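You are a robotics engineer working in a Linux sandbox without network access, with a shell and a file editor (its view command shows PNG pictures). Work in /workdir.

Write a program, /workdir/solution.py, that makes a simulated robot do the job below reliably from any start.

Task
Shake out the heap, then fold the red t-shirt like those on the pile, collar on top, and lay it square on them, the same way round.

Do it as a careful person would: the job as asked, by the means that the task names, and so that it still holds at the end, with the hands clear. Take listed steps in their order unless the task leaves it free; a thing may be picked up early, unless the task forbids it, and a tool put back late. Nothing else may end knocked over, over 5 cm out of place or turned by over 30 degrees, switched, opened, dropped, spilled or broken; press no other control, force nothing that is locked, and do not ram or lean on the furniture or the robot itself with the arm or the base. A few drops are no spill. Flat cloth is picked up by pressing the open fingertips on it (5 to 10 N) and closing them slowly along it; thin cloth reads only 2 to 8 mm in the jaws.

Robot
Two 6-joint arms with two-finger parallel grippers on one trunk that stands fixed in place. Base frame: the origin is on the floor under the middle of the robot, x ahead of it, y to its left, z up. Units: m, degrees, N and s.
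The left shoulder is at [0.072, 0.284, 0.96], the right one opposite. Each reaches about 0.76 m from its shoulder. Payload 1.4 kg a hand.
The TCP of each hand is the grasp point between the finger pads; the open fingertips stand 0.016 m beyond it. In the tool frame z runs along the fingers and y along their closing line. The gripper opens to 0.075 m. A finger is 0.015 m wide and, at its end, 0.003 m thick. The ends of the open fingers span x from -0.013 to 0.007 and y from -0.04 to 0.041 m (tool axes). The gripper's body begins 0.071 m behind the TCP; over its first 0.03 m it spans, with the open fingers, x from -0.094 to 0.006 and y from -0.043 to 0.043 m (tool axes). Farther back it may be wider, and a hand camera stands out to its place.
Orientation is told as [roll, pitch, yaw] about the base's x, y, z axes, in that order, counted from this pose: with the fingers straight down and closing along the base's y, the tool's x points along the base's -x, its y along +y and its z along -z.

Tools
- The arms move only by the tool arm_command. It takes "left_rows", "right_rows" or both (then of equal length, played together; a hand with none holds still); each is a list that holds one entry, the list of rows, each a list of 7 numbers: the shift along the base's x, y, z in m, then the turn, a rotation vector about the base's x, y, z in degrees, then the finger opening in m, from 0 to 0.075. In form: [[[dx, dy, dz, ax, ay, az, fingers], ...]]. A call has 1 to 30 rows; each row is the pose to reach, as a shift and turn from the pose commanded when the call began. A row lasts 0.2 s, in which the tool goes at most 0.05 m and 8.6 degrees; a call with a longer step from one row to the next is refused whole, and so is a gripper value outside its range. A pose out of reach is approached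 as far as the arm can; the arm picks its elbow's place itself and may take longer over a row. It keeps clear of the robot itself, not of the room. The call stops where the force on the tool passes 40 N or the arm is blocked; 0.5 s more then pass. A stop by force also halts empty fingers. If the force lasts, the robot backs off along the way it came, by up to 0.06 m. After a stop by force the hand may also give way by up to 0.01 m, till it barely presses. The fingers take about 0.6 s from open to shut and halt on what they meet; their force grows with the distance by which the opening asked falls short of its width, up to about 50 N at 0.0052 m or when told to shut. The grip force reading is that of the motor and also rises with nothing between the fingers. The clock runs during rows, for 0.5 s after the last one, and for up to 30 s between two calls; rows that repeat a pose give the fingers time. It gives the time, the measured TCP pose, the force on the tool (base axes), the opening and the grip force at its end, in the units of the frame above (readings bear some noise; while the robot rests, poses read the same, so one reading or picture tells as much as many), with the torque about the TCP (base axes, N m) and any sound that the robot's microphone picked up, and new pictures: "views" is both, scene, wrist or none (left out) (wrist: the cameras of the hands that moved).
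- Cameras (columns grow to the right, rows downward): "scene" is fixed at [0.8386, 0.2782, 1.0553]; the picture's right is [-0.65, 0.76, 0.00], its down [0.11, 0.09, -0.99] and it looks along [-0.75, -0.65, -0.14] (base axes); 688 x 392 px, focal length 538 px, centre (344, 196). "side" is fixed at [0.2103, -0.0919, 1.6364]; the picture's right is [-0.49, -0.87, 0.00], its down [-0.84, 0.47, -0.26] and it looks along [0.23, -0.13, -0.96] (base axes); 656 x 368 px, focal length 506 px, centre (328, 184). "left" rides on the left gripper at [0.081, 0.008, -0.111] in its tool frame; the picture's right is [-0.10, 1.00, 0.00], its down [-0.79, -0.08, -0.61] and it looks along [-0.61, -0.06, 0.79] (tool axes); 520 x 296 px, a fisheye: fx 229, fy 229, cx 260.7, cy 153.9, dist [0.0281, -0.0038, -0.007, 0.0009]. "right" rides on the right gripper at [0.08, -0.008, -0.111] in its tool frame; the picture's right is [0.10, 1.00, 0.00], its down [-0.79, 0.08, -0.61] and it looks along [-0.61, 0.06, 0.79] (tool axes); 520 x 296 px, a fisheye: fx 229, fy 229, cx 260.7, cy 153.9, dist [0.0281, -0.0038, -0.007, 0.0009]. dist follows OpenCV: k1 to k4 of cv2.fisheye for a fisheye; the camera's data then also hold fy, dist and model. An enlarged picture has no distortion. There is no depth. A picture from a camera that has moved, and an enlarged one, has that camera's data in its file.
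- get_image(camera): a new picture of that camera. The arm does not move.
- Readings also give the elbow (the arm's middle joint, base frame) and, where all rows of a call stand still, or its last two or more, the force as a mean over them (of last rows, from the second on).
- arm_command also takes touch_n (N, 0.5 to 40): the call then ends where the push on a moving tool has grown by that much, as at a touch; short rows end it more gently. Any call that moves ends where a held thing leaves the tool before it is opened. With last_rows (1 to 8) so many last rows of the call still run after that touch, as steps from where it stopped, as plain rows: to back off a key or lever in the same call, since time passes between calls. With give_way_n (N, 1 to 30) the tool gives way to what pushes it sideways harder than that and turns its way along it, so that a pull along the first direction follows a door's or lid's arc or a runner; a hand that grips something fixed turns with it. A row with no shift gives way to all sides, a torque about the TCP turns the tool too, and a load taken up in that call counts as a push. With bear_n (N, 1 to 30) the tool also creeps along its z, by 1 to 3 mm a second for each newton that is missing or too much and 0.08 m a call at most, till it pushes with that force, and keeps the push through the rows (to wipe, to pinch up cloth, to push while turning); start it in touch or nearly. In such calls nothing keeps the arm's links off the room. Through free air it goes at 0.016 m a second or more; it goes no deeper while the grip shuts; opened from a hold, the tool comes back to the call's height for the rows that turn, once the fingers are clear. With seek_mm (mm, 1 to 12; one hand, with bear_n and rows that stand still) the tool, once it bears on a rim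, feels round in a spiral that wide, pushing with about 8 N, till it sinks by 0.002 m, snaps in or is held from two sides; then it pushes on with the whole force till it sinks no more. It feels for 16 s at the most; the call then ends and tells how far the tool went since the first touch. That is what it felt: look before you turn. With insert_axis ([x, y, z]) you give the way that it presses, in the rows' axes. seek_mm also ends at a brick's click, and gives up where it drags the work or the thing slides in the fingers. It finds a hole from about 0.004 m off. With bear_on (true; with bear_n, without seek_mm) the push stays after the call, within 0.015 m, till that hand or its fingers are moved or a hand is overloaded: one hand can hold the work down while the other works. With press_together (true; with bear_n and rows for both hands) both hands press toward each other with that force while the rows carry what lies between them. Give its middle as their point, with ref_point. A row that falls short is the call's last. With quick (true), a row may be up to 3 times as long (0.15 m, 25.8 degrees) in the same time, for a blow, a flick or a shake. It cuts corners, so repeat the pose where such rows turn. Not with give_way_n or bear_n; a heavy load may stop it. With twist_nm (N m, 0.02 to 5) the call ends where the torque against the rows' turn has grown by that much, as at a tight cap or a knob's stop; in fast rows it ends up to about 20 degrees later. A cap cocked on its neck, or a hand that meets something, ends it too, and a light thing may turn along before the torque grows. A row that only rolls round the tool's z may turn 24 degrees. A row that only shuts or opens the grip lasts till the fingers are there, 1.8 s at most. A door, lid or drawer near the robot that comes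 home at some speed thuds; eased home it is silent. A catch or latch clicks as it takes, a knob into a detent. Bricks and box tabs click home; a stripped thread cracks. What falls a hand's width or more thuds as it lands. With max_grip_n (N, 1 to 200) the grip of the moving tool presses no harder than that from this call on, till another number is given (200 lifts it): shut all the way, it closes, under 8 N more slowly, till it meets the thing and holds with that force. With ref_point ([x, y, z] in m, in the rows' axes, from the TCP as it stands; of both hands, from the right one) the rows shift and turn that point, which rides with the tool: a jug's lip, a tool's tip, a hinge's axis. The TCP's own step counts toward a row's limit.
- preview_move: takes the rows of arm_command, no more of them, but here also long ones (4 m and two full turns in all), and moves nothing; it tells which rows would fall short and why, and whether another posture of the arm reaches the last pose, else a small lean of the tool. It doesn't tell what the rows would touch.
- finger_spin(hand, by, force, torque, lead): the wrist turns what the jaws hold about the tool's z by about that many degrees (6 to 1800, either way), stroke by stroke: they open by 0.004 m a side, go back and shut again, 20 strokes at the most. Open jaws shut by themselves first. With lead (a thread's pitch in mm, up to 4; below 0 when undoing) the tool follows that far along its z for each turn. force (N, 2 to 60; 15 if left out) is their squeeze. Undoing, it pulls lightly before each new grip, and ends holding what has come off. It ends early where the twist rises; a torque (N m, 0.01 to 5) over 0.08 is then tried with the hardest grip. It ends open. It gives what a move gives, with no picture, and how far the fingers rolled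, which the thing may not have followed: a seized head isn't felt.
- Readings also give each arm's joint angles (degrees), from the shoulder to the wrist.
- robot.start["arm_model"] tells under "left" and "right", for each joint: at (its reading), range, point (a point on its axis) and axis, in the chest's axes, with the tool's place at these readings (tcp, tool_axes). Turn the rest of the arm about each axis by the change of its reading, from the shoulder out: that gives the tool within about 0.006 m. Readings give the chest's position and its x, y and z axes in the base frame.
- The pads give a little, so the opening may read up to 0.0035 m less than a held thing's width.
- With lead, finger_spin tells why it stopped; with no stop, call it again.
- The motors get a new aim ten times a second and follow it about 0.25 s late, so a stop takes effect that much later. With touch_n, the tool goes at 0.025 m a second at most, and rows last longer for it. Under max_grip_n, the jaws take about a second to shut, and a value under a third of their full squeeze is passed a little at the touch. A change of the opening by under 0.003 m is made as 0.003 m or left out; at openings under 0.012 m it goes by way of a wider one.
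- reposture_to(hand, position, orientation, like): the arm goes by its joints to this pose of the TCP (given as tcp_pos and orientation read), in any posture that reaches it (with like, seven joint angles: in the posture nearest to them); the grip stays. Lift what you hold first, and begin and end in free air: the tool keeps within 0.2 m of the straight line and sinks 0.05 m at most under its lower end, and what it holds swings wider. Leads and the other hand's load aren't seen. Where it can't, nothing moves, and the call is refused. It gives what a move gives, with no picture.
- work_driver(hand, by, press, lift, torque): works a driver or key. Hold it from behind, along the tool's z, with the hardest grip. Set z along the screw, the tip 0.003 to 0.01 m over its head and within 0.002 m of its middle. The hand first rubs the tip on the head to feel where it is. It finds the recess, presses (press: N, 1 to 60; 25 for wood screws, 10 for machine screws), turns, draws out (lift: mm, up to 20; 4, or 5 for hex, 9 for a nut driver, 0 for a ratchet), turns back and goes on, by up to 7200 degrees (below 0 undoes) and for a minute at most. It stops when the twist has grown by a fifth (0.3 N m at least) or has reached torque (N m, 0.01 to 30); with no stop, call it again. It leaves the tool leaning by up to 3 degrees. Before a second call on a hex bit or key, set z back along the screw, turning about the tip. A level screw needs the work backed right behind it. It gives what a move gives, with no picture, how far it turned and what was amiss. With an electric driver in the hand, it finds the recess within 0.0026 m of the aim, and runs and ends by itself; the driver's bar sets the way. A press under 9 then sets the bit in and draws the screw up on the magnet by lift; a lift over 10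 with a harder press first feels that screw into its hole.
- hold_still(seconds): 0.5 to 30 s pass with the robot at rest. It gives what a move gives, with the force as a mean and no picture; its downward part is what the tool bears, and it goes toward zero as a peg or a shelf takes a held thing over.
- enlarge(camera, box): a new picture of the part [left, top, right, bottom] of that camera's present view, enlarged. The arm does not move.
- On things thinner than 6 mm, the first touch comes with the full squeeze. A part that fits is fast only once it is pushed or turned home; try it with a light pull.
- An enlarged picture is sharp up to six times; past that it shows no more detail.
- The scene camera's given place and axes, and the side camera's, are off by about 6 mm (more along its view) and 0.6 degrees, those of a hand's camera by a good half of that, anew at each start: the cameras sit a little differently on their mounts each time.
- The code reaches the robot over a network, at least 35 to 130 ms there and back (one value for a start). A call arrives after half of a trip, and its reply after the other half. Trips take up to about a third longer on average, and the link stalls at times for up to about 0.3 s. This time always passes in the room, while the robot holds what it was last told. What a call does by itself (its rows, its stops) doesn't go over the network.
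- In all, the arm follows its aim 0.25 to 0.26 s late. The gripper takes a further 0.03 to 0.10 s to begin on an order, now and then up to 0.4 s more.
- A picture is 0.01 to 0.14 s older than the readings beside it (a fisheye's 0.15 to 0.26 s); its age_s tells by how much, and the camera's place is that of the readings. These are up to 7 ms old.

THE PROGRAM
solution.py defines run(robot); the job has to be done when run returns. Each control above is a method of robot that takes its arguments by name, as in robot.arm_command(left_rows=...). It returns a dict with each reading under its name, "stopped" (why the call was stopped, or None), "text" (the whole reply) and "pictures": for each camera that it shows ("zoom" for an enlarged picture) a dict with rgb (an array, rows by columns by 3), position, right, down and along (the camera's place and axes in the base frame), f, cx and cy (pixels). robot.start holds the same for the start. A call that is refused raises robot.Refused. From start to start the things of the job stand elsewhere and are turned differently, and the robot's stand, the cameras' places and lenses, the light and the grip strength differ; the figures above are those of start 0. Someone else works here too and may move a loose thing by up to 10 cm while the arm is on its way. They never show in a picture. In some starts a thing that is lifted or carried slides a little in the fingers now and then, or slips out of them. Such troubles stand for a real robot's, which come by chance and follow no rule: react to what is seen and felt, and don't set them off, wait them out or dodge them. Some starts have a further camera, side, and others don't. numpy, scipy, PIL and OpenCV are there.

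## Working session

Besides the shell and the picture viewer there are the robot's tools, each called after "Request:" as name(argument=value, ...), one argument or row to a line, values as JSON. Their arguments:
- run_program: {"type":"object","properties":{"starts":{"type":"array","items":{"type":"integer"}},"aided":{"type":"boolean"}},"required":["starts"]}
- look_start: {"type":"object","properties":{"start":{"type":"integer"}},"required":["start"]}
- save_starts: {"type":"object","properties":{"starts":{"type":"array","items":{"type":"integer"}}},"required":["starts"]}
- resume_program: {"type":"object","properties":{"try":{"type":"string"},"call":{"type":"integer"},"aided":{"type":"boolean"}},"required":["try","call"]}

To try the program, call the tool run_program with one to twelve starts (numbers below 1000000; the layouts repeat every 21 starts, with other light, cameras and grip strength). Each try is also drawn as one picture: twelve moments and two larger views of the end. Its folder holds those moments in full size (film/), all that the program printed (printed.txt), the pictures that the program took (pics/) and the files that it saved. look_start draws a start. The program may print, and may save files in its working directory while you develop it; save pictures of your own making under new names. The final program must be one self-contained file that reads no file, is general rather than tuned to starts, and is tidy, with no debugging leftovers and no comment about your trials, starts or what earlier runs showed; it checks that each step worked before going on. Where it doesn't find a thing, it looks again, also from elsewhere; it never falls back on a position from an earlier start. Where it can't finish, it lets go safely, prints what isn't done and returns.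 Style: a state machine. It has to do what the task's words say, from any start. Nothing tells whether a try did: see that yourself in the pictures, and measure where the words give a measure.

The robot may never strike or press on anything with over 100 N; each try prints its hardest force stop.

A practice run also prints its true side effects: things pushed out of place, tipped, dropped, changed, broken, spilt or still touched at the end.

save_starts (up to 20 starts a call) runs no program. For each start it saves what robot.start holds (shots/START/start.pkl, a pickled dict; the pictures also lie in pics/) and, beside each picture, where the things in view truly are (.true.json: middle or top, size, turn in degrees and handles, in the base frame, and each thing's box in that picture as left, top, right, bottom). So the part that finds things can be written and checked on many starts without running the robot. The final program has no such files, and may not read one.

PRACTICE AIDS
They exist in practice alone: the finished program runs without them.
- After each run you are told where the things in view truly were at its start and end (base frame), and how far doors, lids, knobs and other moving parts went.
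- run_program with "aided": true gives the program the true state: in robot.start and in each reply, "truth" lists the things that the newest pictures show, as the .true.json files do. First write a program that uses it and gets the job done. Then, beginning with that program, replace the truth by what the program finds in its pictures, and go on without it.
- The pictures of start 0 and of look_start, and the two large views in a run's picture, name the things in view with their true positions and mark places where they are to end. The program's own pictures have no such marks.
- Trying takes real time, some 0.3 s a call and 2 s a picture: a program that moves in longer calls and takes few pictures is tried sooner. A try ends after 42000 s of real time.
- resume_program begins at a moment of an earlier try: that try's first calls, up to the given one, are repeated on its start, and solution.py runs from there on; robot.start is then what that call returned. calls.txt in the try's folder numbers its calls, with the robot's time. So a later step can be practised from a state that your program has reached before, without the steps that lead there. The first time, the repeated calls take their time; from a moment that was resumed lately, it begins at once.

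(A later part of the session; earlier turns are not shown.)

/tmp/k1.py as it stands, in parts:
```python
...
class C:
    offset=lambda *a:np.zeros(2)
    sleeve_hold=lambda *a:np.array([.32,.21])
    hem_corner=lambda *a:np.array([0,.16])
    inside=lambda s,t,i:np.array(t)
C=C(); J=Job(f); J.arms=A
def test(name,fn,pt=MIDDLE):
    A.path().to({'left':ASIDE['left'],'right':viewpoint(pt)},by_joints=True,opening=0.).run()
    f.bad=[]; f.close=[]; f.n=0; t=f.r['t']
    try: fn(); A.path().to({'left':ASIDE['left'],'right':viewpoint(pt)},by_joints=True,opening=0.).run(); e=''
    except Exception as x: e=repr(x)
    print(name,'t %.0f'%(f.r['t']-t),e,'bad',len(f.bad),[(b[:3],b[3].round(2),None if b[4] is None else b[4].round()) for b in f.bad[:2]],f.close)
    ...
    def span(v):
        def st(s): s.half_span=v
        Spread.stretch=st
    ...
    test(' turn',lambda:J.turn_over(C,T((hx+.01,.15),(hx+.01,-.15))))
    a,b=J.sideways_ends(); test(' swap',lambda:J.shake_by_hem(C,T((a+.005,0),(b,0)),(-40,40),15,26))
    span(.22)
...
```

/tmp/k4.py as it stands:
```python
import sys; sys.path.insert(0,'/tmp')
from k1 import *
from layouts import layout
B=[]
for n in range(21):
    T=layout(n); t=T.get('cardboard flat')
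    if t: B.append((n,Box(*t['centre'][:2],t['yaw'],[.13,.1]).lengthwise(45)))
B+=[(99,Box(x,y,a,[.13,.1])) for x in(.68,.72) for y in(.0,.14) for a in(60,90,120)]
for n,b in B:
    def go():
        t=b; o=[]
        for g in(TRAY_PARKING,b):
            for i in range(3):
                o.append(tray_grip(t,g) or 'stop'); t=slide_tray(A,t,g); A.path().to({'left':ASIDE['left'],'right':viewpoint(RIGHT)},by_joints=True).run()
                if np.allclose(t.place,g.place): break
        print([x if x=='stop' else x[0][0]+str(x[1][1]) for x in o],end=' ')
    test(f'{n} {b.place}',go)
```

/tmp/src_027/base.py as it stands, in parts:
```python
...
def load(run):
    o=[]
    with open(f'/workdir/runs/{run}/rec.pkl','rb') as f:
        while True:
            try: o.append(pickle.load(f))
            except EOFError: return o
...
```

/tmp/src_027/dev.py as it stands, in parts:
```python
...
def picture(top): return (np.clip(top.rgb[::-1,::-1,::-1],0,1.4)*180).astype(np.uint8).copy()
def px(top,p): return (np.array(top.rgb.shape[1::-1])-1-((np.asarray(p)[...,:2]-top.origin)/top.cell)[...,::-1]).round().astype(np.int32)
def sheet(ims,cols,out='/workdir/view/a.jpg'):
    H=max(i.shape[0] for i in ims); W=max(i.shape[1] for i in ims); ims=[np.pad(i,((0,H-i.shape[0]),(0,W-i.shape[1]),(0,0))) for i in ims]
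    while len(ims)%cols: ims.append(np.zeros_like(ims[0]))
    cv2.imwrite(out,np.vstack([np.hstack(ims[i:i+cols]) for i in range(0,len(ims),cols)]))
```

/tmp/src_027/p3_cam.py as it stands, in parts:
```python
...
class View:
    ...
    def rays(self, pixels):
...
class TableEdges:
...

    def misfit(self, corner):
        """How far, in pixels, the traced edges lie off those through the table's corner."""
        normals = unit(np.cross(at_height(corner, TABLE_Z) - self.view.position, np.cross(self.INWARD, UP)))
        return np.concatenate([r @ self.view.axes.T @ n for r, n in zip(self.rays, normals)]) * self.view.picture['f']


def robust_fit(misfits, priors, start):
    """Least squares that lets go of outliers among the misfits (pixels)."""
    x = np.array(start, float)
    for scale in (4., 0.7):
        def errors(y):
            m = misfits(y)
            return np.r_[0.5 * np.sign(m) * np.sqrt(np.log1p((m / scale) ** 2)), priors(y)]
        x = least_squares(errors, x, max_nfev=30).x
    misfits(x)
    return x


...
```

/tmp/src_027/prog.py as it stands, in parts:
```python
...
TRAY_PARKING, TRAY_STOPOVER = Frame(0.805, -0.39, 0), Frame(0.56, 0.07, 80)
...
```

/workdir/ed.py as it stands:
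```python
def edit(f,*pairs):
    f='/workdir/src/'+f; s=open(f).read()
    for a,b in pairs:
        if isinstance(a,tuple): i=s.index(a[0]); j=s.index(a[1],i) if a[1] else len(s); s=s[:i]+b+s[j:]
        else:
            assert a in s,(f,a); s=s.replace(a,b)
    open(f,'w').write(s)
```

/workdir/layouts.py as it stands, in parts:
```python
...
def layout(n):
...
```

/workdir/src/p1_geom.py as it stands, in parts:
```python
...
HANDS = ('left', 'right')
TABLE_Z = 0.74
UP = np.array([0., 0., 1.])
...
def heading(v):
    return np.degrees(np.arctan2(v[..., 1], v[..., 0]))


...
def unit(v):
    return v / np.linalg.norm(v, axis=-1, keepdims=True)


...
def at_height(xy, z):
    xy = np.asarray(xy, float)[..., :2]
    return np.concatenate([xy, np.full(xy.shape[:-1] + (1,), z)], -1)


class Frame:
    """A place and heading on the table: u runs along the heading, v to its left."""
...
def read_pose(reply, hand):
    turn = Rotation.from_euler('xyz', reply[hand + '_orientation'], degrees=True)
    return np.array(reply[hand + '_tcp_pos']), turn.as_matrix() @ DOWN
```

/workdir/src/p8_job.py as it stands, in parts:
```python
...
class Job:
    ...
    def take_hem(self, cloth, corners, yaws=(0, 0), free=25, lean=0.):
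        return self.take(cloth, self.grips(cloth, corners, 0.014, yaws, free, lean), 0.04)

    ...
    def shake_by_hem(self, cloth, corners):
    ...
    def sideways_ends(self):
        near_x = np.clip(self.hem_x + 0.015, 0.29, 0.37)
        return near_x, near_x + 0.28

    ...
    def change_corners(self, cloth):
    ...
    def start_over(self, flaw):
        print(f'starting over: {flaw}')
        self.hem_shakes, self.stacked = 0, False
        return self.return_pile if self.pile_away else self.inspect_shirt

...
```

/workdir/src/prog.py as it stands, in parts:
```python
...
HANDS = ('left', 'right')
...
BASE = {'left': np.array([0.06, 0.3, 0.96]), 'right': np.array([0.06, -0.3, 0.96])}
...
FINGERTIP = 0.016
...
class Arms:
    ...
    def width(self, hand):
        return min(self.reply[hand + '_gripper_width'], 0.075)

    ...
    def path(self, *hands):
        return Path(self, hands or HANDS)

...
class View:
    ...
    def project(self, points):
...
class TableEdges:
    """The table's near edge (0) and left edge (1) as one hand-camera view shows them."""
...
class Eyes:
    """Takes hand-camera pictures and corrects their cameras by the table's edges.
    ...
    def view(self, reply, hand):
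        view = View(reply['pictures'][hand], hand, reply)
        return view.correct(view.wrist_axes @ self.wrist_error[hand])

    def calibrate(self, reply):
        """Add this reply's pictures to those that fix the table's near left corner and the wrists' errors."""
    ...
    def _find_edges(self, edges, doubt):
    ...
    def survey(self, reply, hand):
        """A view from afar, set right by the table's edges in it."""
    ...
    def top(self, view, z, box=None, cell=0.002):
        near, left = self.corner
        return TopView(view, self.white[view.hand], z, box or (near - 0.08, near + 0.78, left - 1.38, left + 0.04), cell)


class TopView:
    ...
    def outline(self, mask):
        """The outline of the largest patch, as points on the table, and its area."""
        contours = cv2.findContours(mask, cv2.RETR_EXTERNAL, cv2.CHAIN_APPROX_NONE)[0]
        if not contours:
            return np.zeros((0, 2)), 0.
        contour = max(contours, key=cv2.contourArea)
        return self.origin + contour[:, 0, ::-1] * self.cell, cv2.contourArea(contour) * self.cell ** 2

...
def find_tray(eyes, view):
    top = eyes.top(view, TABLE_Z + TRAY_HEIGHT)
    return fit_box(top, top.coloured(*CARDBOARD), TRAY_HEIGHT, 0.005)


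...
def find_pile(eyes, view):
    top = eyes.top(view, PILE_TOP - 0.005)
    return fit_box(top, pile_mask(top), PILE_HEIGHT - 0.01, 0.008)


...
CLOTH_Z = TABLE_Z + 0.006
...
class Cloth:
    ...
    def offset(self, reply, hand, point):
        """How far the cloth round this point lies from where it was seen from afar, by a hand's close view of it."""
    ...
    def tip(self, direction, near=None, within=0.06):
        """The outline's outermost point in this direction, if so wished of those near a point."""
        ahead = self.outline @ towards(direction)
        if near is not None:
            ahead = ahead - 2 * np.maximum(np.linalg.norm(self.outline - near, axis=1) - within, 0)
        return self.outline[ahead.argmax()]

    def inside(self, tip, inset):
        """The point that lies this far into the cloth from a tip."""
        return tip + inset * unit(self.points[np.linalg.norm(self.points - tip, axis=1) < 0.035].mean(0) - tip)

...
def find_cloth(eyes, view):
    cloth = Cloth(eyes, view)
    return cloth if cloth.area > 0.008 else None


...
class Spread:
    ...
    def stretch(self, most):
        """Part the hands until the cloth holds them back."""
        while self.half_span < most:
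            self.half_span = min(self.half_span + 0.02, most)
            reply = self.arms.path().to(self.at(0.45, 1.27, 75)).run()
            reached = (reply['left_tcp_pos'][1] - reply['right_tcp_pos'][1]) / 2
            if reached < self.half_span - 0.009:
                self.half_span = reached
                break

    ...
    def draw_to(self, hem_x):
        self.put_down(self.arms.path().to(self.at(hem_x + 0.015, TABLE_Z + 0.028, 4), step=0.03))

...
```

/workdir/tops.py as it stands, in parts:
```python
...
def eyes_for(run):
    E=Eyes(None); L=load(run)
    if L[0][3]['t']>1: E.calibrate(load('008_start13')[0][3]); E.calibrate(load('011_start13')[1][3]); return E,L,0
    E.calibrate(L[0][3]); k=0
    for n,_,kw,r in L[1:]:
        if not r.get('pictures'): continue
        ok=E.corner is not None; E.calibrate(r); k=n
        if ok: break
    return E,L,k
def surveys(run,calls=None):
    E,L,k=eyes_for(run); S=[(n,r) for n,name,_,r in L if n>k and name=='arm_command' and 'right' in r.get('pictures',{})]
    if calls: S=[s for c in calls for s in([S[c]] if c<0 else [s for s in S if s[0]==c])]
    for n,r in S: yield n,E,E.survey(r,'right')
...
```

```bash
cd /workdir; python3 - <<'E'
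from ed import edit
edit('p8_job.py',("        self.hem_shakes, self.stacked = 0, False","        self.laid, self.stacked = None, False"))
s=open('/tmp/k1.py').read()
s=s.replace("def st(s): s.half_span=v","def st(s,most): s.half_span=min(v,most)")
s=s.replace("    inside=lambda s,t,i:np.array(t)\n","    inside=lambda s,t,i:np.array(t)\n    tip=lambda s,d,near:np.array(near)\n")
s=s.replace("a,b=J.sideways_ends(); test(' swap',lambda:J.shake_by_hem(C,T((a+.005,0),(b,0)),(-40,40),15,26))","test(' swap',lambda:J.change_corners(C)); test(' draw',lambda:J.take_hem(C,T((.385,.15),(.385,-.15))).draw_to(hx))")
open('/tmp/k1.py','w').write(s)
s=open('/tmp/k4.py').read()
s=s.replace("if t: B.append((n,","if t: B.append((n,E[n],").replace("B=[]","B=[]; E={n:e for e,ns in {.2:(7,8,12,14,15),.25:(1,2,3,9,13,16,17,19),.3:(0,5,6,11,20),.35:(4,10),.4:(18,)}.items() for n in ns}").replace("(99,Box","(99,.4,Box").replace("for n,b in B","for n,e,b in B").replace("(TRAY_PARKING,b)","(Frame(min(e+.54,.79),-.39,0),b)")
open('/tmp/k4.py','w').write(s)
E
python3 build.py; python3 /tmp/k1.py 2>&1 | cut -c1-260; python3 /tmp/k4.py 2>&1 | cut -c1-220
```

```text
hem_x 0.26
 fling t 25  bad 0 [] ['call 2 arm 0.178@6 body 0.008@6l', 'call 3 arm 0.178@1 body 0.008@0l', 'call 7 arm 0.174@0 body 0.013@8l']
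 turn t 24  bad 0 [] ['call 2 arm 0.159@0 body 0.008@6l', 'call 3 arm 0.159@0 body 0.008@0l']
 swap t 24  bad 0 [] ['call 2 arm 0.092@0 body 0.009@1l', 'call 3 arm 0.094@8 body 0.009@7l']
 draw t 18  bad 0 [] ['call 4 arm 0.178@0 body 0.013@3l']
 heap t 28  bad 0 [] []
 sleeves t 26  bad 0 [] []
 diag t 25  bad 0 [] []
 fold left t 25  bad 0 [] []
 fold right t 25  bad 0 [] []
 half t 17  bad 0 [] []
 swing t 23  bad 0 [] []
 lay t 22  bad 0 [] []
 relay t 22  bad 0 [] []
hem_x 0.275
 fling t 25  bad 0 [] []
 turn t 24  bad 0 [] []
 swap t 24  bad 0 [] ['call 2 arm 0.092@0 body 0.009@1l', 'call 3 arm 0.094@8 body 0.009@7l']
 draw t 18  bad 0 [] []
 heap t 28  bad 0 [] []
 sleeves t 26  bad 0 [] []
 diag t 25  bad 0 [] []
 fold left t 25  bad 0 [] []
 fold right t 25  bad 0 [] []
 half t 17  bad 0 [] []
 swing t 23  bad 0 [] []
 lay t 22  bad 0 [] []
 relay t 22  bad 0 [] []
hem_x 0.325
 fling t 24  bad 0 [] []
 turn t 23  bad 0 [] []
 swap t 24  bad 0 [] []
 draw t 17  bad 0 [] []
 heap t 28  bad 0 [] []
 sleeves t 26  bad 0 [] []
 diag t 25  bad 0 [] []
 fold left t 25  bad 0 [] []
 fold right t 24  bad 0 [] []
 half t 18  bad 0 [] []
 swing t 23  bad 0 [] []
 lay t 22  bad 0 [] []
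 relay t 22  bad 0 [] []
hem_x 0.375
 fling t 24  bad 0 [] []
 turn t 23  bad 0 [] []
 swap t 24  bad 0 [] []
 draw t 17  bad 0 [] []
 heap t 28  bad 0 [] []
 sleeves t 26  bad 0 [] []
 diag t 26  bad 0 [] []
 fold left t 25  bad 0 [] ['call 5 arm 0.022@17 body 0.140@0r']
 fold right t 23  bad 0 [] ['call 4 arm 0.022@17 body 0.140@0l']
 half t 18  bad 0 [] []
 swing t 23  bad 0 [] []
 lay t 22  bad 0 [] []
 relay t 22  bad 0 [] []
hem_x 0.41
 fling t 24  bad 0 [] []
 turn t 23  bad 0 [] []
 swap t 24  bad 0 [] []
 draw t 17  bad 0 [] []
 heap t 28  bad 0 [] []
 sleeves t 26  bad 0 [] []
 diag t 26  bad 0 [] []
 fold left t 25  bad 0 [] ['call 5 arm 0.014@15 body 0.175@0r']
 fold right t 23  bad 0 [] ['call 4 arm 0.014@15 body 0.175@0l']
 half t 19  bad 0 [] []
 swing t 23  bad 0 [] []
 lay t 23  bad 0 [] []
 relay t 23  bad 0 [] []
['r0', 'r0'] 0 [ 0.591  0.096 67.   ] t 30  bad 0 [] []
['r0', 'r0'] 1 [  0.528   0.086 114.   ] t 31  bad 0 [] []
['r0', 'r0'] 2 [ 0.493  0.007 79.   ] t 30  bad 0 [] []
['r0', 'r0'] 3 [  0.524  -0.006 108.   ] t 31  bad 0 [] []
['stop', 'r0', 'stop', 'r-90'] 4 [  0.662   0.085 113.   ] t 54  bad 0 [] []
['r0', 'r0'] 5 [  0.61    0.062 104.   ] t 30  bad 0 [] []
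['r0', 'r0'] 6 [  0.51    0.041 120.   ] t 32  bad 0 [] []
['r0', 'r0'] 7 [ 0.421  0.017 72.   ] t 31  bad 0 [] []
['r0', 'r0'] 8 [  0.456   0.084 113.   ] t 31  bad 0 [] []
['r0', 'r0'] 9 [ 0.526  0.038 99.   ] t 30  bad 0 [] []
['stop', 'r0', 'stop', 'r-90'] 10 [  0.657   0.076 121.   ] t 55  bad 0 [] []
['r0', 'r0'] 11 [ 0.533  0.119 64.   ] t 31  bad 0 [] []
['r0', 'r0'] 12 [ 0.477  0.136 71.   ] t 31  bad 0 [] []
['r0', 'r0'] 13 [ 0.487  0.104 83.   ] t 31  bad 0 [] []
['r0', 'r0'] 14 [ 0.484 -0.007 89.   ] t 30  bad 0 [] []
['r0', 'r0'] 15 [ 0.475  0.137 64.   ] t 31  bad 0 [] []
['r0', 'r0'] 16 [ 0.535  0.071 74.   ] t 30  bad 0 [] []
['r0', 'r0'] 17 [  0.545   0.054 103.   ] t 30  bad 0 [] []
['r0', 'r0'] 19 [  0.466   0.053 115.   ] t 32  bad 0 [] []
['r0', 'r0'] 20 [ 0.589  0.086 93.   ] t 30  bad 0 [] []
['r0', 'r0'] 99 [ 0.68  0.   60.  ] t 28  bad 0 [] []
['r0', 'r0'] 99 [ 0.68  0.   90.  ] t 30  bad 0 [] []
['stop', 'r0', 'stop', 'r-90'] 99 [  0.68   0.   120.  ] t 58  bad 0 [] []
['r0', 'r0'] 99 [ 0.68  0.14 60.  ] t 30  bad 0 [] []
['stop', 'r0', 'stop', 'r-90'] 99 [ 0.68  0.14 90.  ] t 55  bad 0 [] []
['stop', 'r0', 'stop', 'l180'] 99 [  0.68   0.14 120.  ] t 53  bad 0 [] []
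['r0', 'r0'] 99 [ 0.72  0.   60.  ] t 28  bad 0 [] []
['stop', 'r0', 'stop', 'r-90'] 99 [ 0.72  0.   90.  ] t 56  bad 0 [] []
['stop', 'r0', 'stop', 'l180'] 99 [  0.72   0.   120.  ] t 54  bad 0 [] []
['r0', 'r0'] 99 [ 0.72  0.14 60.  ] t 29  bad 0 [] []
['stop', 'r0', 'stop', 'l-90'] 99 [ 0.72  0.14 90.  ] t 51  bad 0 [] []
['stop', 'r0', 'stop', 'l180'] 99 [  0.72   0.14 120.  ] t 53  bad 0 [] []
```

```bash
cd /workdir; cat > /tmp/o1.py <<'E'
import sys; sys.path.insert(0,'/workdir')
from tops import *
ims=[]
def one(E,cl,r,h,tag):
    p,R=read_pose(r,h); pt=p+R[:,2]*((p[2]-.742)/-R[2,2]) if 0 else p+FINGERTIP*R[:,2]
    pt=cl.outline[np.linalg.norm(cl.outline-pt[:2],axis=1).argmin()]; pt=cl.inside(pt,.008)
    try: o=cl.offset(r,h,pt)
    except Trouble as t: o=np.array([0.,0]); tag+=' X'
    v=E.view(r,h); top=E.top(v,CLOTH_Z,(pt[0]-.07,pt[0]+.07,pt[1]-.07,pt[1]+.07),.0007); im=picture(top); im[~top.clear[::-1,::-1]]//=3
    cv2.polylines(im,[px(top,cl.outline)],1,(255,0,0),1); cv2.polylines(im,[px(top,cl.outline+o)],1,(0,255,0),1); cv2.circle(im,tuple(px(top,pt)),3,(0,255,255),-1)
    cv2.putText(im,f'{tag} {h[0]} z{p[2]:.2f} {(o*1000).round()}',(2,11),0,.36,(255,255,0),1); ims.append(im)
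for s in (0,1,2,3,5,6,7,8,9,12,13,14):
    run=f'008_start{s}'; L=load(run); E=Eyes(None); E.calibrate(L[0][3]); E.calibrate(L[2][3]); E.calibrate(L[1][3])
    cl=find_cloth(E,E.survey(L[1][3],'right'))
    r=next(r for n,_,kw,r in L[5:] if len(r.get('pictures',{}))==2)
    for h in HANDS: one(E,cl,r,h,str(s))
for run in ('011_start13','015_start13','016_start13'):
    E,L,_=eyes_for(run); cl=None
    for n,name,kw,r in L[1:]:
        P=r.get('pictures',{})
        if name!='arm_command' or not P: continue
        if 'right' in P and r['right_tcp_pos'][2]>1.1 and r['right_gripper_width']>.02: cl=find_cloth(E,E.survey(r,'right')); continue
        print(run,n,[(h,round(r[h+'_tcp_pos'][2],2),r[h+'_gripper_width']) for h in HANDS if h in P])
        for h in HANDS:
            if cl and h in P and .77<r[h+'_tcp_pos'][2]<.87 and r[h+'_gripper_width']>.02: one(E,cl,r,h,f'{run[:3]}#{n}')
sheet(ims,8)
E
python3 /tmp/o1.py 2>&1 | cut -c1-150 | tail -30
```

```text
Traceback (most recent call last):
  File "/tmp/o1.py", line 16, in <module>
    for h in HANDS: one(E,cl,r,h,str(s))
                    ~~~^^^^^^^^^^^^^^^^^
  File "/tmp/o1.py", line 6, in one
    pt=cl.outline[np.linalg.norm(cl.outline-pt[:2],axis=1).argmin()]; pt=cl.inside(pt,.008)
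       ^^^^^^^^^^
AttributeError: 'NoneType' object has no attribute 'outline'
```

View /workdir/view/a.jpg

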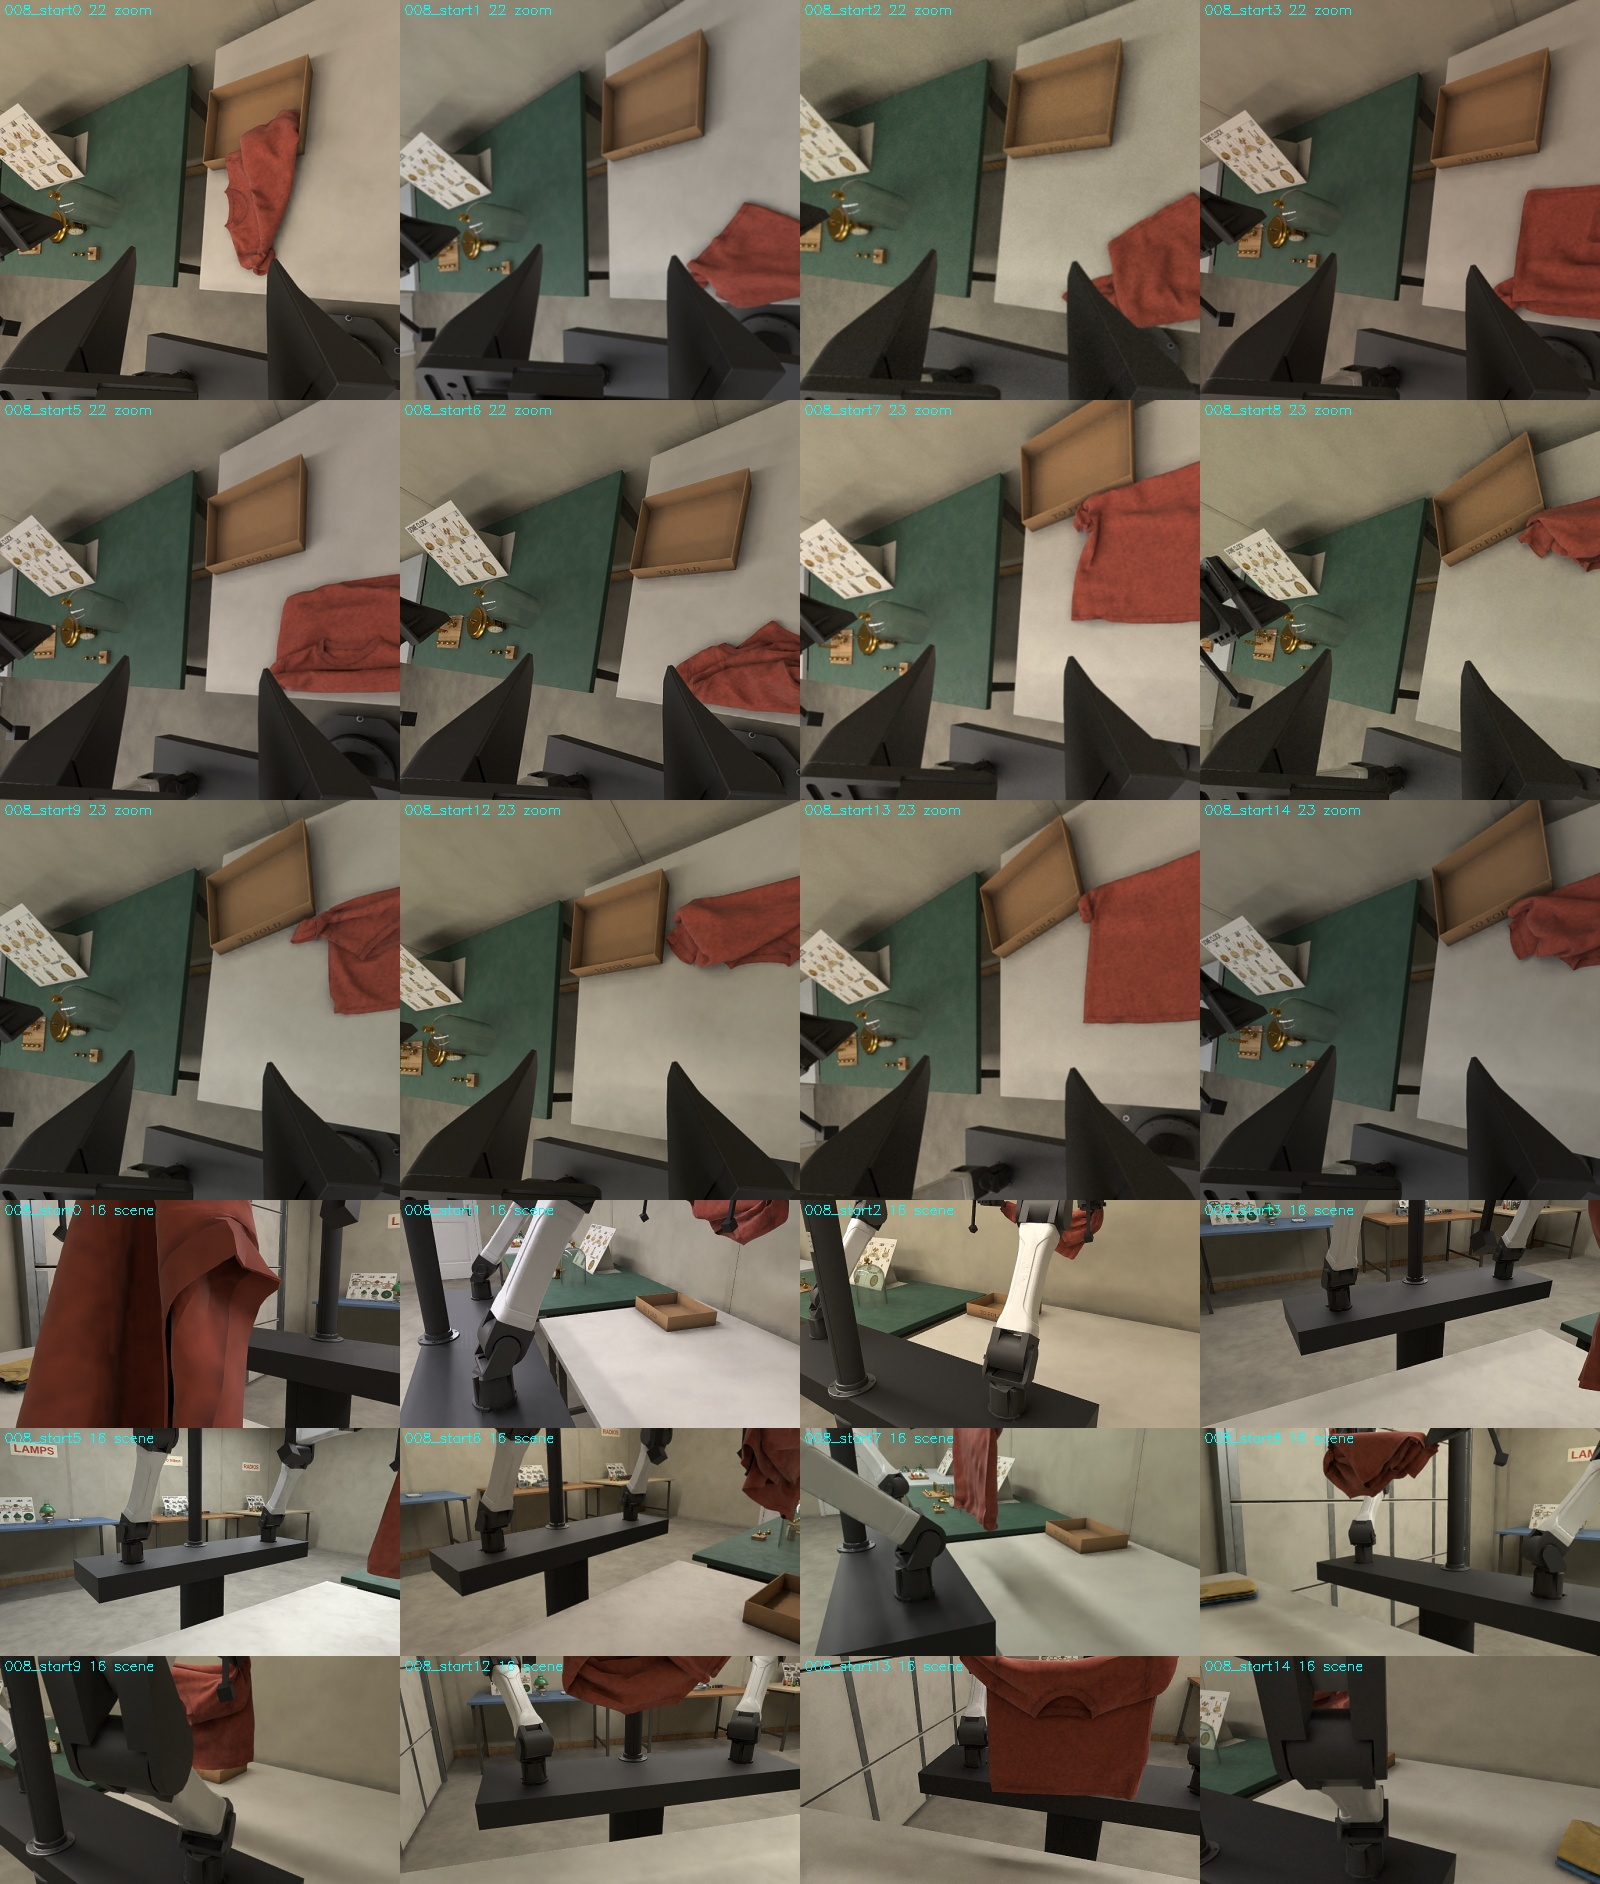

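```bash
cd /workdir; sed -i "s/cl=find_cloth(E,E.survey(L\[1\]\[3\],'right'))/cl=find_cloth(E,E.survey(L[2][3],'right'))/; s/    for h in HANDS: one(E,cl,r,h,str(s))/    for h in HANDS if cl else (): one(E,cl,r,h,str(s))/" /tmp/o1.py; rm -f view/a.jpg; python3 /tmp/o1.py 2>&1 | cut -c1-150 | tail -30; ls view/a.jpg
```

```text
011_start13 1 [('left', 0.82, 0.0), ('right', 1.33, 0.0)]
011_start13 5 [('left', 0.84, 0.0024), ('right', 0.84, 0.0024)]
011_start13 7 [('left', 0.84, 0.0024), ('right', 0.83, 0.0024)]
011_start13 9 [('left', 0.84, 0.0024), ('right', 0.84, 0.0024)]
011_start13 11 [('left', 1.21, 0.0), ('right', 1.33, 0.0)]
011_start13 15 [('left', 0.86, 0.0252)]
011_start13 17 [('right', 0.87, 0.0252)]
011_start13 18 [('left', 1.21, 0.0), ('right', 1.33, 0.0)]
011_start13 22 [('left', 0.87, 0.0248)]
011_start13 24 [('right', 0.87, 0.0248)]
011_start13 25 [('left', 1.21, 0.0), ('right', 1.33, 0.0)]
011_start13 30 [('left', 1.21, 0.0), ('right', 1.33, 0.0)]
011_start13 33 [('left', 1.04, 0.0), ('right', 0.78, 0.06)]
011_start13 34 [('right', 0.78, 0.06)]
011_start13 35 [('right', 0.77, 0.0064)]
011_start13 36 [('left', 0.98, 0.0), ('right', 0.97, 0.006)]
015_start13 5 [('left', 1.21, 0.0), ('right', 1.33, 0.0)]
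015_start13 10 [('left', 1.21, 0.0), ('right', 1.33, 0.0)]
016_start13 5 [('left', 1.21, 0.0), ('right', 1.33, 0.0)]
016_start13 10 [('left', 1.21, 0.0), ('right', 1.33, 0.0)]
016_start13 15 [('left', 1.21, 0.0), ('right', 1.33, 0.0)]
016_start13 17 [('left', 1.04, 0.0), ('right', 0.77, 0.0648)]
view/a.jpg
```

View /workdir/view/a.jpg

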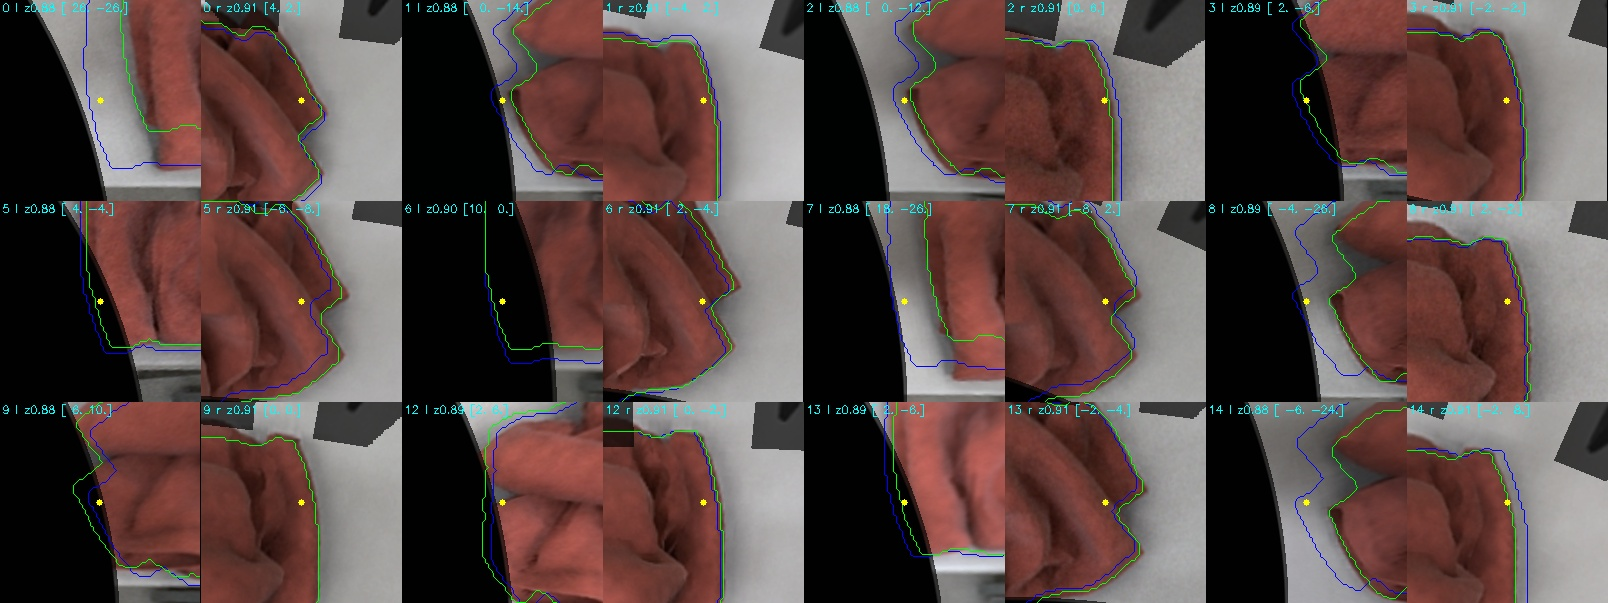

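```bash
cd /workdir; cat > /tmp/o2.py <<'E'
import sys; sys.path.insert(0,'/workdir')
from tops import *
for s in (21,22,23,25,27,28,29,31,32,34,35,39):
    run=f'027_start{s}'; E,L,k=eyes_for(run); print(s,'corner',E.corner,'wristR',E.wrist_error['right'].round(1),'L',E.wrist_error['left'].round(1),'f',L[0][3]['pictures']['right']['f'],len(E.seen))
    out=[]
    for n,name,_,r in L:
        if n<=k or name!='arm_command' or 'right' not in r.get('pictures',{}): continue
        T={t['name'][:3]:t for t in r['truth']}
        v=E.survey(r,'right'); o=f'   #{n} az{heading(v.pivot-BASE["right"]):.0f} turn{(v.turn-v.wrist_axes@E.wrist_error["right"]).round(1)} sh{(v.shift*1000).round()}'
        b=find_tray(E,v)
        if b and 'car' in T: o+=f' tray{np.array(T["car"]["centre"][:2])} err{((b.origin-T["car"]["centre"][:2])*1000).round()} size{(2000*np.sort(b.half)).round()}'
        b=find_pile(E,v)
        if b: o+=f' pile{b.origin} {(2000*np.sort(b.half)).round()}'
        out.append(o)
    print('\n'.join(out[:4]))
E
python3 /tmp/o2.py 2>&1 | cut -c1-170
```

```text
21 corner [0.297 0.345] wristR [ 1.1  1.1 -2.4] L [4.2 0.7 1.7] f 229.0 4
   #2 az44 turn[-0.3  0.  -0.1] sh[-0. -0. -0.]
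   #6 az-5 turn[-0.  -0.2 -0.1] sh[ 0.  0. -0.]
   #7 az8 turn[-0.  -0.1 -0.1] sh[ 0.  0. -0.]
   #16 az44 turn[-0.3  0.  -0.2] sh[-0. -0. -0.]
22 corner [0.249 0.348] wristR [ 1.9 -0.   4.1] L [ 0.6 -0.9  1.6] f 229.0 4
   #2 az44 turn[-0.6 -0.2 -0.4] sh[ 2. -1. -1.]
   #6 az-5 turn[-0.  -0.6 -0.4] sh[ 1.  0. -0.]
   #7 az8 turn[-0.  -0.4 -0.2] sh[ 1.  0. -0.]
   #16 az44 turn[-0.6 -0.3 -0.4] sh[ 1. -1. -1.]
23 corner [0.248 0.296] wristR [ 3.6  0.3 -4.4] L [ 1.9 -0.2  0.4] f 229.0 4
   #2 az44 turn[-1.  -0.3 -0.4] sh[ 1. -1. -1.]
   #6 az-5 turn[-0.  -0.6 -0.2] sh[ 1. -0. -0.]
   #7 az9 turn[-0.  -0.4 -0.1] sh[ 1.  0. -0.]
   #16 az44 turn[-1.  -0.3 -0.4] sh[ 1. -1. -1.]
25 corner [0.343 0.349] wristR [2.2 1.1 2. ] L [ 0.  -1.7  0. ] f 229.0 4
   #2 az44 turn[-0.7 -0.2 -0.3] sh[-0. -1. -0.]
   #6 az42 turn[-0.7 -0.2 -0.4] sh[-0. -1. -0.]
   #10 az-5 turn[-0.  -0.  -0.4] sh[ 0.  0. -0.]
   #11 az9 turn[-0.   0.  -0.3] sh[-0. -0.  0.]
27 corner [0.296 0.299] wristR [ 0.6  1.  -3.1] L [-3.  -0.2  0.6] f 229.0 4
   #2 az44 turn[-0.   0.5 -0. ] sh[-0. -0. -0.]
   #6 az-5 turn[-0.   0.4 -0.1] sh[-0.  0.  0.]
   #7 az8 turn[0.  0.4 0. ] sh[-0.  0.  0.]
   #16 az44 turn[-0.1  0.4 -0.1] sh[-0. -0. -0.]
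28 corner [0.201 0.29 ] wristR [ 2.4 -0.9 -0.5] L [ 2.4 -1.2 -0.9] f 229.0 4
   #2 az44 turn[-1.1 -0.1 -0.5] sh[ 1. -1. -1.]
   #6 az48 turn[-1.3 -0.1 -0.4] sh[ 2. -2. -1.]
   #7 az48 turn[-1.3 -0.2 -0.5] sh[ 2. -2. -1.]
   #8 az40 turn[-1.1 -0.1 -0.1] sh[ 1. -1. -1.]
29 corner [0.198 0.345] wristR [-2.4 -0.8 -2.2] L [ 1.8 -0.7 -1.7] f 229.0 4
   #2 az44 turn[-0.1  0.7  0.1] sh[-2.  0.  0.]
   #6 az-5 turn[0. 0. 0.] sh[0. 0. 0.]
   #7 az9 turn[-0.   0.9 -0.1] sh[-1.  0.  0.]
   #16 az44 turn[-0.2  0.7  0.1] sh[-2.  0.  0.]
31 corner [0.34  0.351] wristR [-0.7  0.3  0.8] L [-0.8  0.8  1.4] f 229.0 4
   #2 az44 turn[-0.3  0.8  0.2] sh[-4. -0. -0.]
   #6 az41 turn[-0.2  0.9  0. ] sh[-4. -0. -0.]
   #10 az-5 turn[-0.   1.9 -0.5] sh[-3.  0.  0.]
   #11 az9 turn[-0.   1.8 -0.4] sh[-2. -0.  0.]
32 corner [0.302 0.347] wristR [ 1.1  1.2 -3.3] L [-2.  -1.4  1.4] f 229.0 4
   #2 az44 turn[-0.3  0.  -0. ] sh[ 1. -0. -0.]
   #6 az-5 turn[ 0.  -0.1  0.1] sh[ 0.  0. -0.] pile[ 0.677 -0.712] [162. 210.]
   #7 az8 turn[ 0.  -0.   0.1] sh[ 0.  0. -0.]
   #16 az44 turn[-0.3 -0.  -0.1] sh[ 1. -0. -0.]
34 corner [0.248 0.405] wristR [ 0.7 -1.6  3.9] L [-0.5  0.3 -1.9] f 229.0 4
   #2 az44 turn[-0.5  0.3 -0.3] sh[-1. -0. -0.]
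   #6 az-5 turn[-0.1  0.3 -0.4] sh[-0.  0.  0.] pile[ 0.57  -0.634] [164. 206.]
   #7 az8 turn[-0.1  0.4 -0.3] sh[-0.  0.  0.]
   #16 az44 turn[-0.5  0.3 -0.3] sh[-1. -0. -0.]
35 corner [0.193 0.293] wristR [ 0.5 -1.2 -1.6] L [ 4.  -1.5  0.4] f 229.0 4
   #2 az44 turn[-0.9  0.6  0.6] sh[-2. -1. -0.]
   #7 az44 turn[-0.9  0.5  0.6] sh[-2. -1. -0.]
   #8 az50 turn[-1.   0.5  0.6] sh[-2. -1. -0.]
   #9 az34 turn[-0.6  0.6  0.5] sh[-1. -1. -0.]
39 corner [0.391 0.403] wristR [-2.9  1.3 -3.4] L [-1.5 -1.7  4.5] f 229.0 4
   #2 az44 turn[ 0.7  0.6 -0.1] sh[-3.  0. -0.]
   #5 az38 turn[0.8 0.9 0. ] sh[-3.  1.  0.]
   #8 az38 turn[ 0.7  0.9 -0.1] sh[-3.  0.  0.]
   #11 az39 turn[ 0.7  0.9 -0.1] sh[-3.  1.  0.]
```

```bash
cd /workdir; cat > /tmp/o2.py <<'E'
import sys; sys.path.insert(0,'/workdir')
from tops import *
from layouts import layout
for s in (21,22,23,25,27,28,29,31,32,34,35,39):
    run=f'027_start{s}'; E,L,k=eyes_for(run); o=f'{s} {E.corner}'; t=layout(s%21).get('cardboard flat'); first=1; hems=[]
    for n,name,_,r in L:
        if n<=k or name!='arm_command' or 'right' not in r.get('pictures',{}): continue
        v=E.survey(r,'right')
        if first:
            b=find_tray(E,v); first=0
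            if b and t: o+=f' tray err{((b.origin-t["centre"][:2])*1000).round()} size{(2000*np.sort(b.half)).round()}'
        T=next((x for x in r['truth'] if x['name'].startswith('red')),None); c=find_cloth(E,v)
        if T and c and len(hems)<3:
            H=np.array(T['own_corners'])[:2,:2]
            if np.linalg.norm(H[0]-H[1])>.31 and H[:,0].min()>c.middle[0]:
                H=H[np.argsort(-H[:,1])]; tips=np.array([c.tip(45,H[0],.03),c.tip(-45,H[1],.03)]); hems.append(f'x{H[:,0].mean():.2f} '+str(((tips-H)*1000).round().astype(int).ravel()))
    print(o,*hems)
E
python3 /tmp/o2.py 2>&1 | cut -c1-190
```

```text
21 [0.297 0.345] tray err[-2. -5.] size[197. 254.]
22 [0.249 0.348] tray err[ 2. -3.] size[193. 256.]
23 [0.248 0.296] tray err[ 5. -9.] size[199. 261.] x0.58 [  5 -11   6 -10]
25 [0.343 0.349] tray err[-4. -2.] size[194. 258.] x0.59 [-5 -3 -4 -1] x0.63 [-4 -7  0  3] x0.64 [-2 -7 -8 -5]
27 [0.296 0.299] tray err[-3. -4.] size[192. 254.] x0.61 [-5 -8 -9  2]
28 [0.201 0.29 ] tray err[ 3. -8.] size[199. 255.]
29 [0.198 0.345] tray err[-6. -5.] size[191. 254.] x0.57 [-12  -5  -5   4]
31 [0.34  0.351] tray err[-17.   5.] size[186. 249.] x0.64 [-5 -2  0 14] x0.64 [-17  -4 -12  16]
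32 [0.302 0.347] tray err[ 2. -4.] size[194. 252.]
34 [0.248 0.405] tray err[0. 2.] size[195. 254.]
35 [0.193 0.293] tray err[-4. -8.] size[196. 257.]
39 [0.391 0.403]
```

```bash
cd /workdir; cat > /tmp/o3.py <<'E'
import sys; sys.path.insert(0,'/workdir')
from tops import *
ims=[]
for s in (31,39):
    E,L,k=eyes_for(f'027_start{s}'); seen=list(E.seen)
    v=E.survey(L[2][3],'right'); ed=TableEdges(v,E.white['right']); E._find_edges(ed,.03); seen.append(ed)
    for ed in seen:
        v=ed.view; im=cv2.resize(v.rgb[...,::-1],None,fx=1,fy=1,interpolation=cv2.INTER_CUBIC)
        for r in ed.rays:
            for p in v.project(v.position+r@v.axes.T)[::3]: im[int(round(p[1])),int(round(p[0]))]=(0,0,255)
        cv2.putText(im,f'{s} {v.hand} {v.position}',(2,290),0,.4,(255,255,0),1); ims.append(im)
sheet(ims,3)
E
python3 /tmp/o3.py
```

```text
(no output)
```

View /workdir/view/a.jpg

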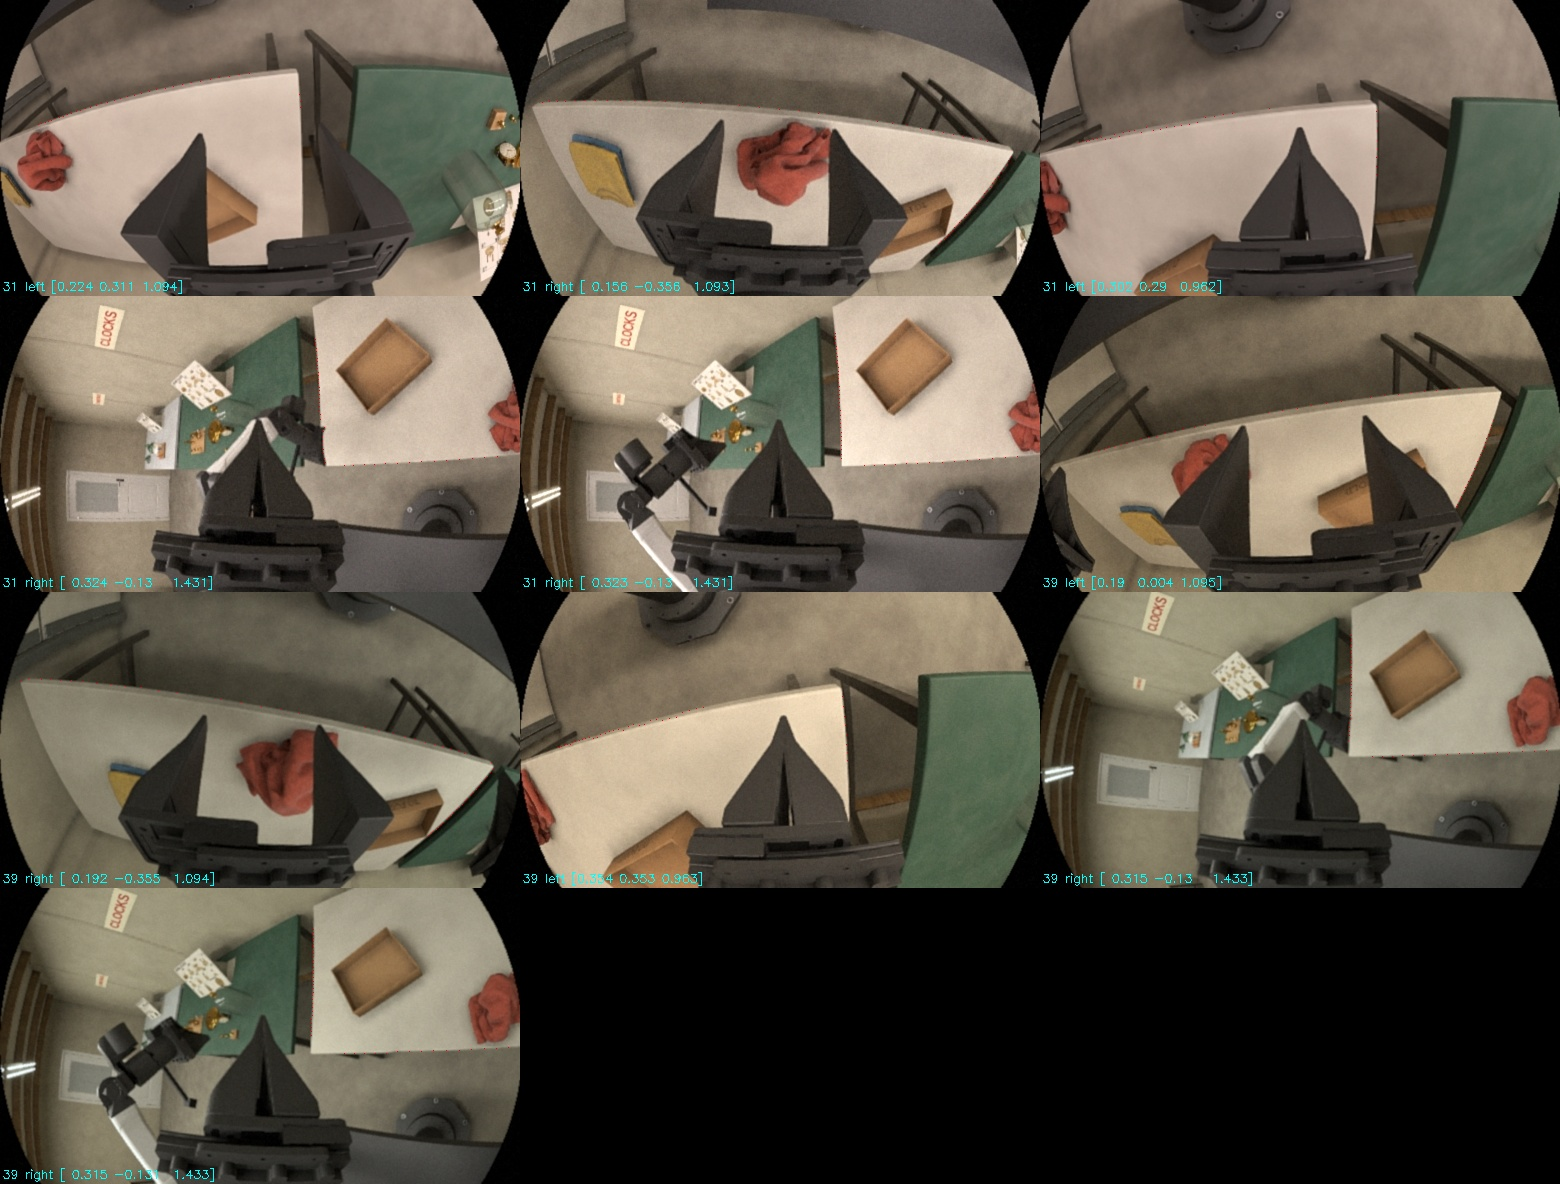

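```bash
cd /workdir; python3 - <<'E'
from ed import edit
edit('p3_cam.py',
(('    def misfit(self, corner):','def robust_fit'),'''    def misfit(self, corner):
        """How far, in pixels, the traced edges lie off those through the table's corner.

        From in front of the table, the lower edge of its top may have been traced instead of the upper one.
        """
        def off(edge, z):
            normal = unit(np.cross(at_height(corner, z) - self.view.position, np.cross(self.INWARD[edge], UP)))
            return self.rays[edge] @ self.view.axes.T @ normal * self.view.picture['f']

        upper, lower = off(0, TABLE_Z), off(0, TABLE_Z - TABLE_THICKNESS * (self.view.position[0] < corner[0]))
        return np.r_[np.where(abs(upper) < abs(lower), upper, lower), off(1, TABLE_Z)]


'''))
edit('p1_geom.py',('TABLE_Z = 0.74','TABLE_Z, TABLE_THICKNESS = 0.74, 0.03'))
E
python3 build.py; python3 /tmp/o2.py 2>&1 | cut -c1-190
python3 - <<'E'
import sys; sys.path.insert(0,'/workdir')
from tops import *
for s in (31,39,25):
    E,L,k=eyes_for(f'027_start{s}')
    for ed in E.seen[:3]:
        v=ed.view; d=ed.rays[0]@v.axes.T; t=(E.corner[0]-v.position[0])/d[:,0]; z=v.position[2]+t*d[:,2]
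        print(s,v.hand,np.percentile((z-.74)*1000,[10,30,50,70,90]).round())
E
```

```text
21 [0.302 0.344] tray err[ 3. -6.] size[197. 255.]
22 [0.251 0.348] tray err[ 5. -3.] size[193. 256.]
23 [0.247 0.296] tray err[  3. -10.] size[199. 261.] x0.58 [  2  -9   5 -10]
25 [0.343 0.349] tray err[-4. -2.] size[194. 258.] x0.59 [-5 -5 -2  3] x0.63 [-4 -9  0  3] x0.64 [-4 -5 -6 -3]
27 [0.297 0.299] tray err[-2. -4.] size[192. 254.] x0.61 [ -2 -12  -6   2]
28 [0.201 0.29 ] tray err[ 3. -8.] size[199. 255.]
29 [0.199 0.345] tray err[-5. -5.] size[191. 254.] x0.57 [-11  -5  -2   6]
31 [0.346 0.35 ] tray err[-9.  3.] size[187. 250.] x0.64 [-11  -5  -8  13] x0.64 [-11  -5  -6  15]
32 [0.302 0.347] tray err[ 3. -4.] size[195. 252.]
34 [0.249 0.405] tray err[2. 2.] size[195. 254.]
35 [0.193 0.293] tray err[-4. -8.] size[195. 257.]
39 [0.395 0.404]
31 left [-1. -0. -0.  0.  1.]
31 right [-31. -31. -30. -29. -29.]
31 left [-29. -28. -26.  -3.  -1.]
39 left [-33. -24. -12.  -5.   2.]
39 right [-32. -25. -15.  -5.   2.]
39 left [-27. -10.  -3.   0.   3.]
25 left [-1. -0. -0.  0.  1.]
25 right [-1. -0. -0.  0.  1.]
25 left [-5. -3.  0.  3. 14.]
```

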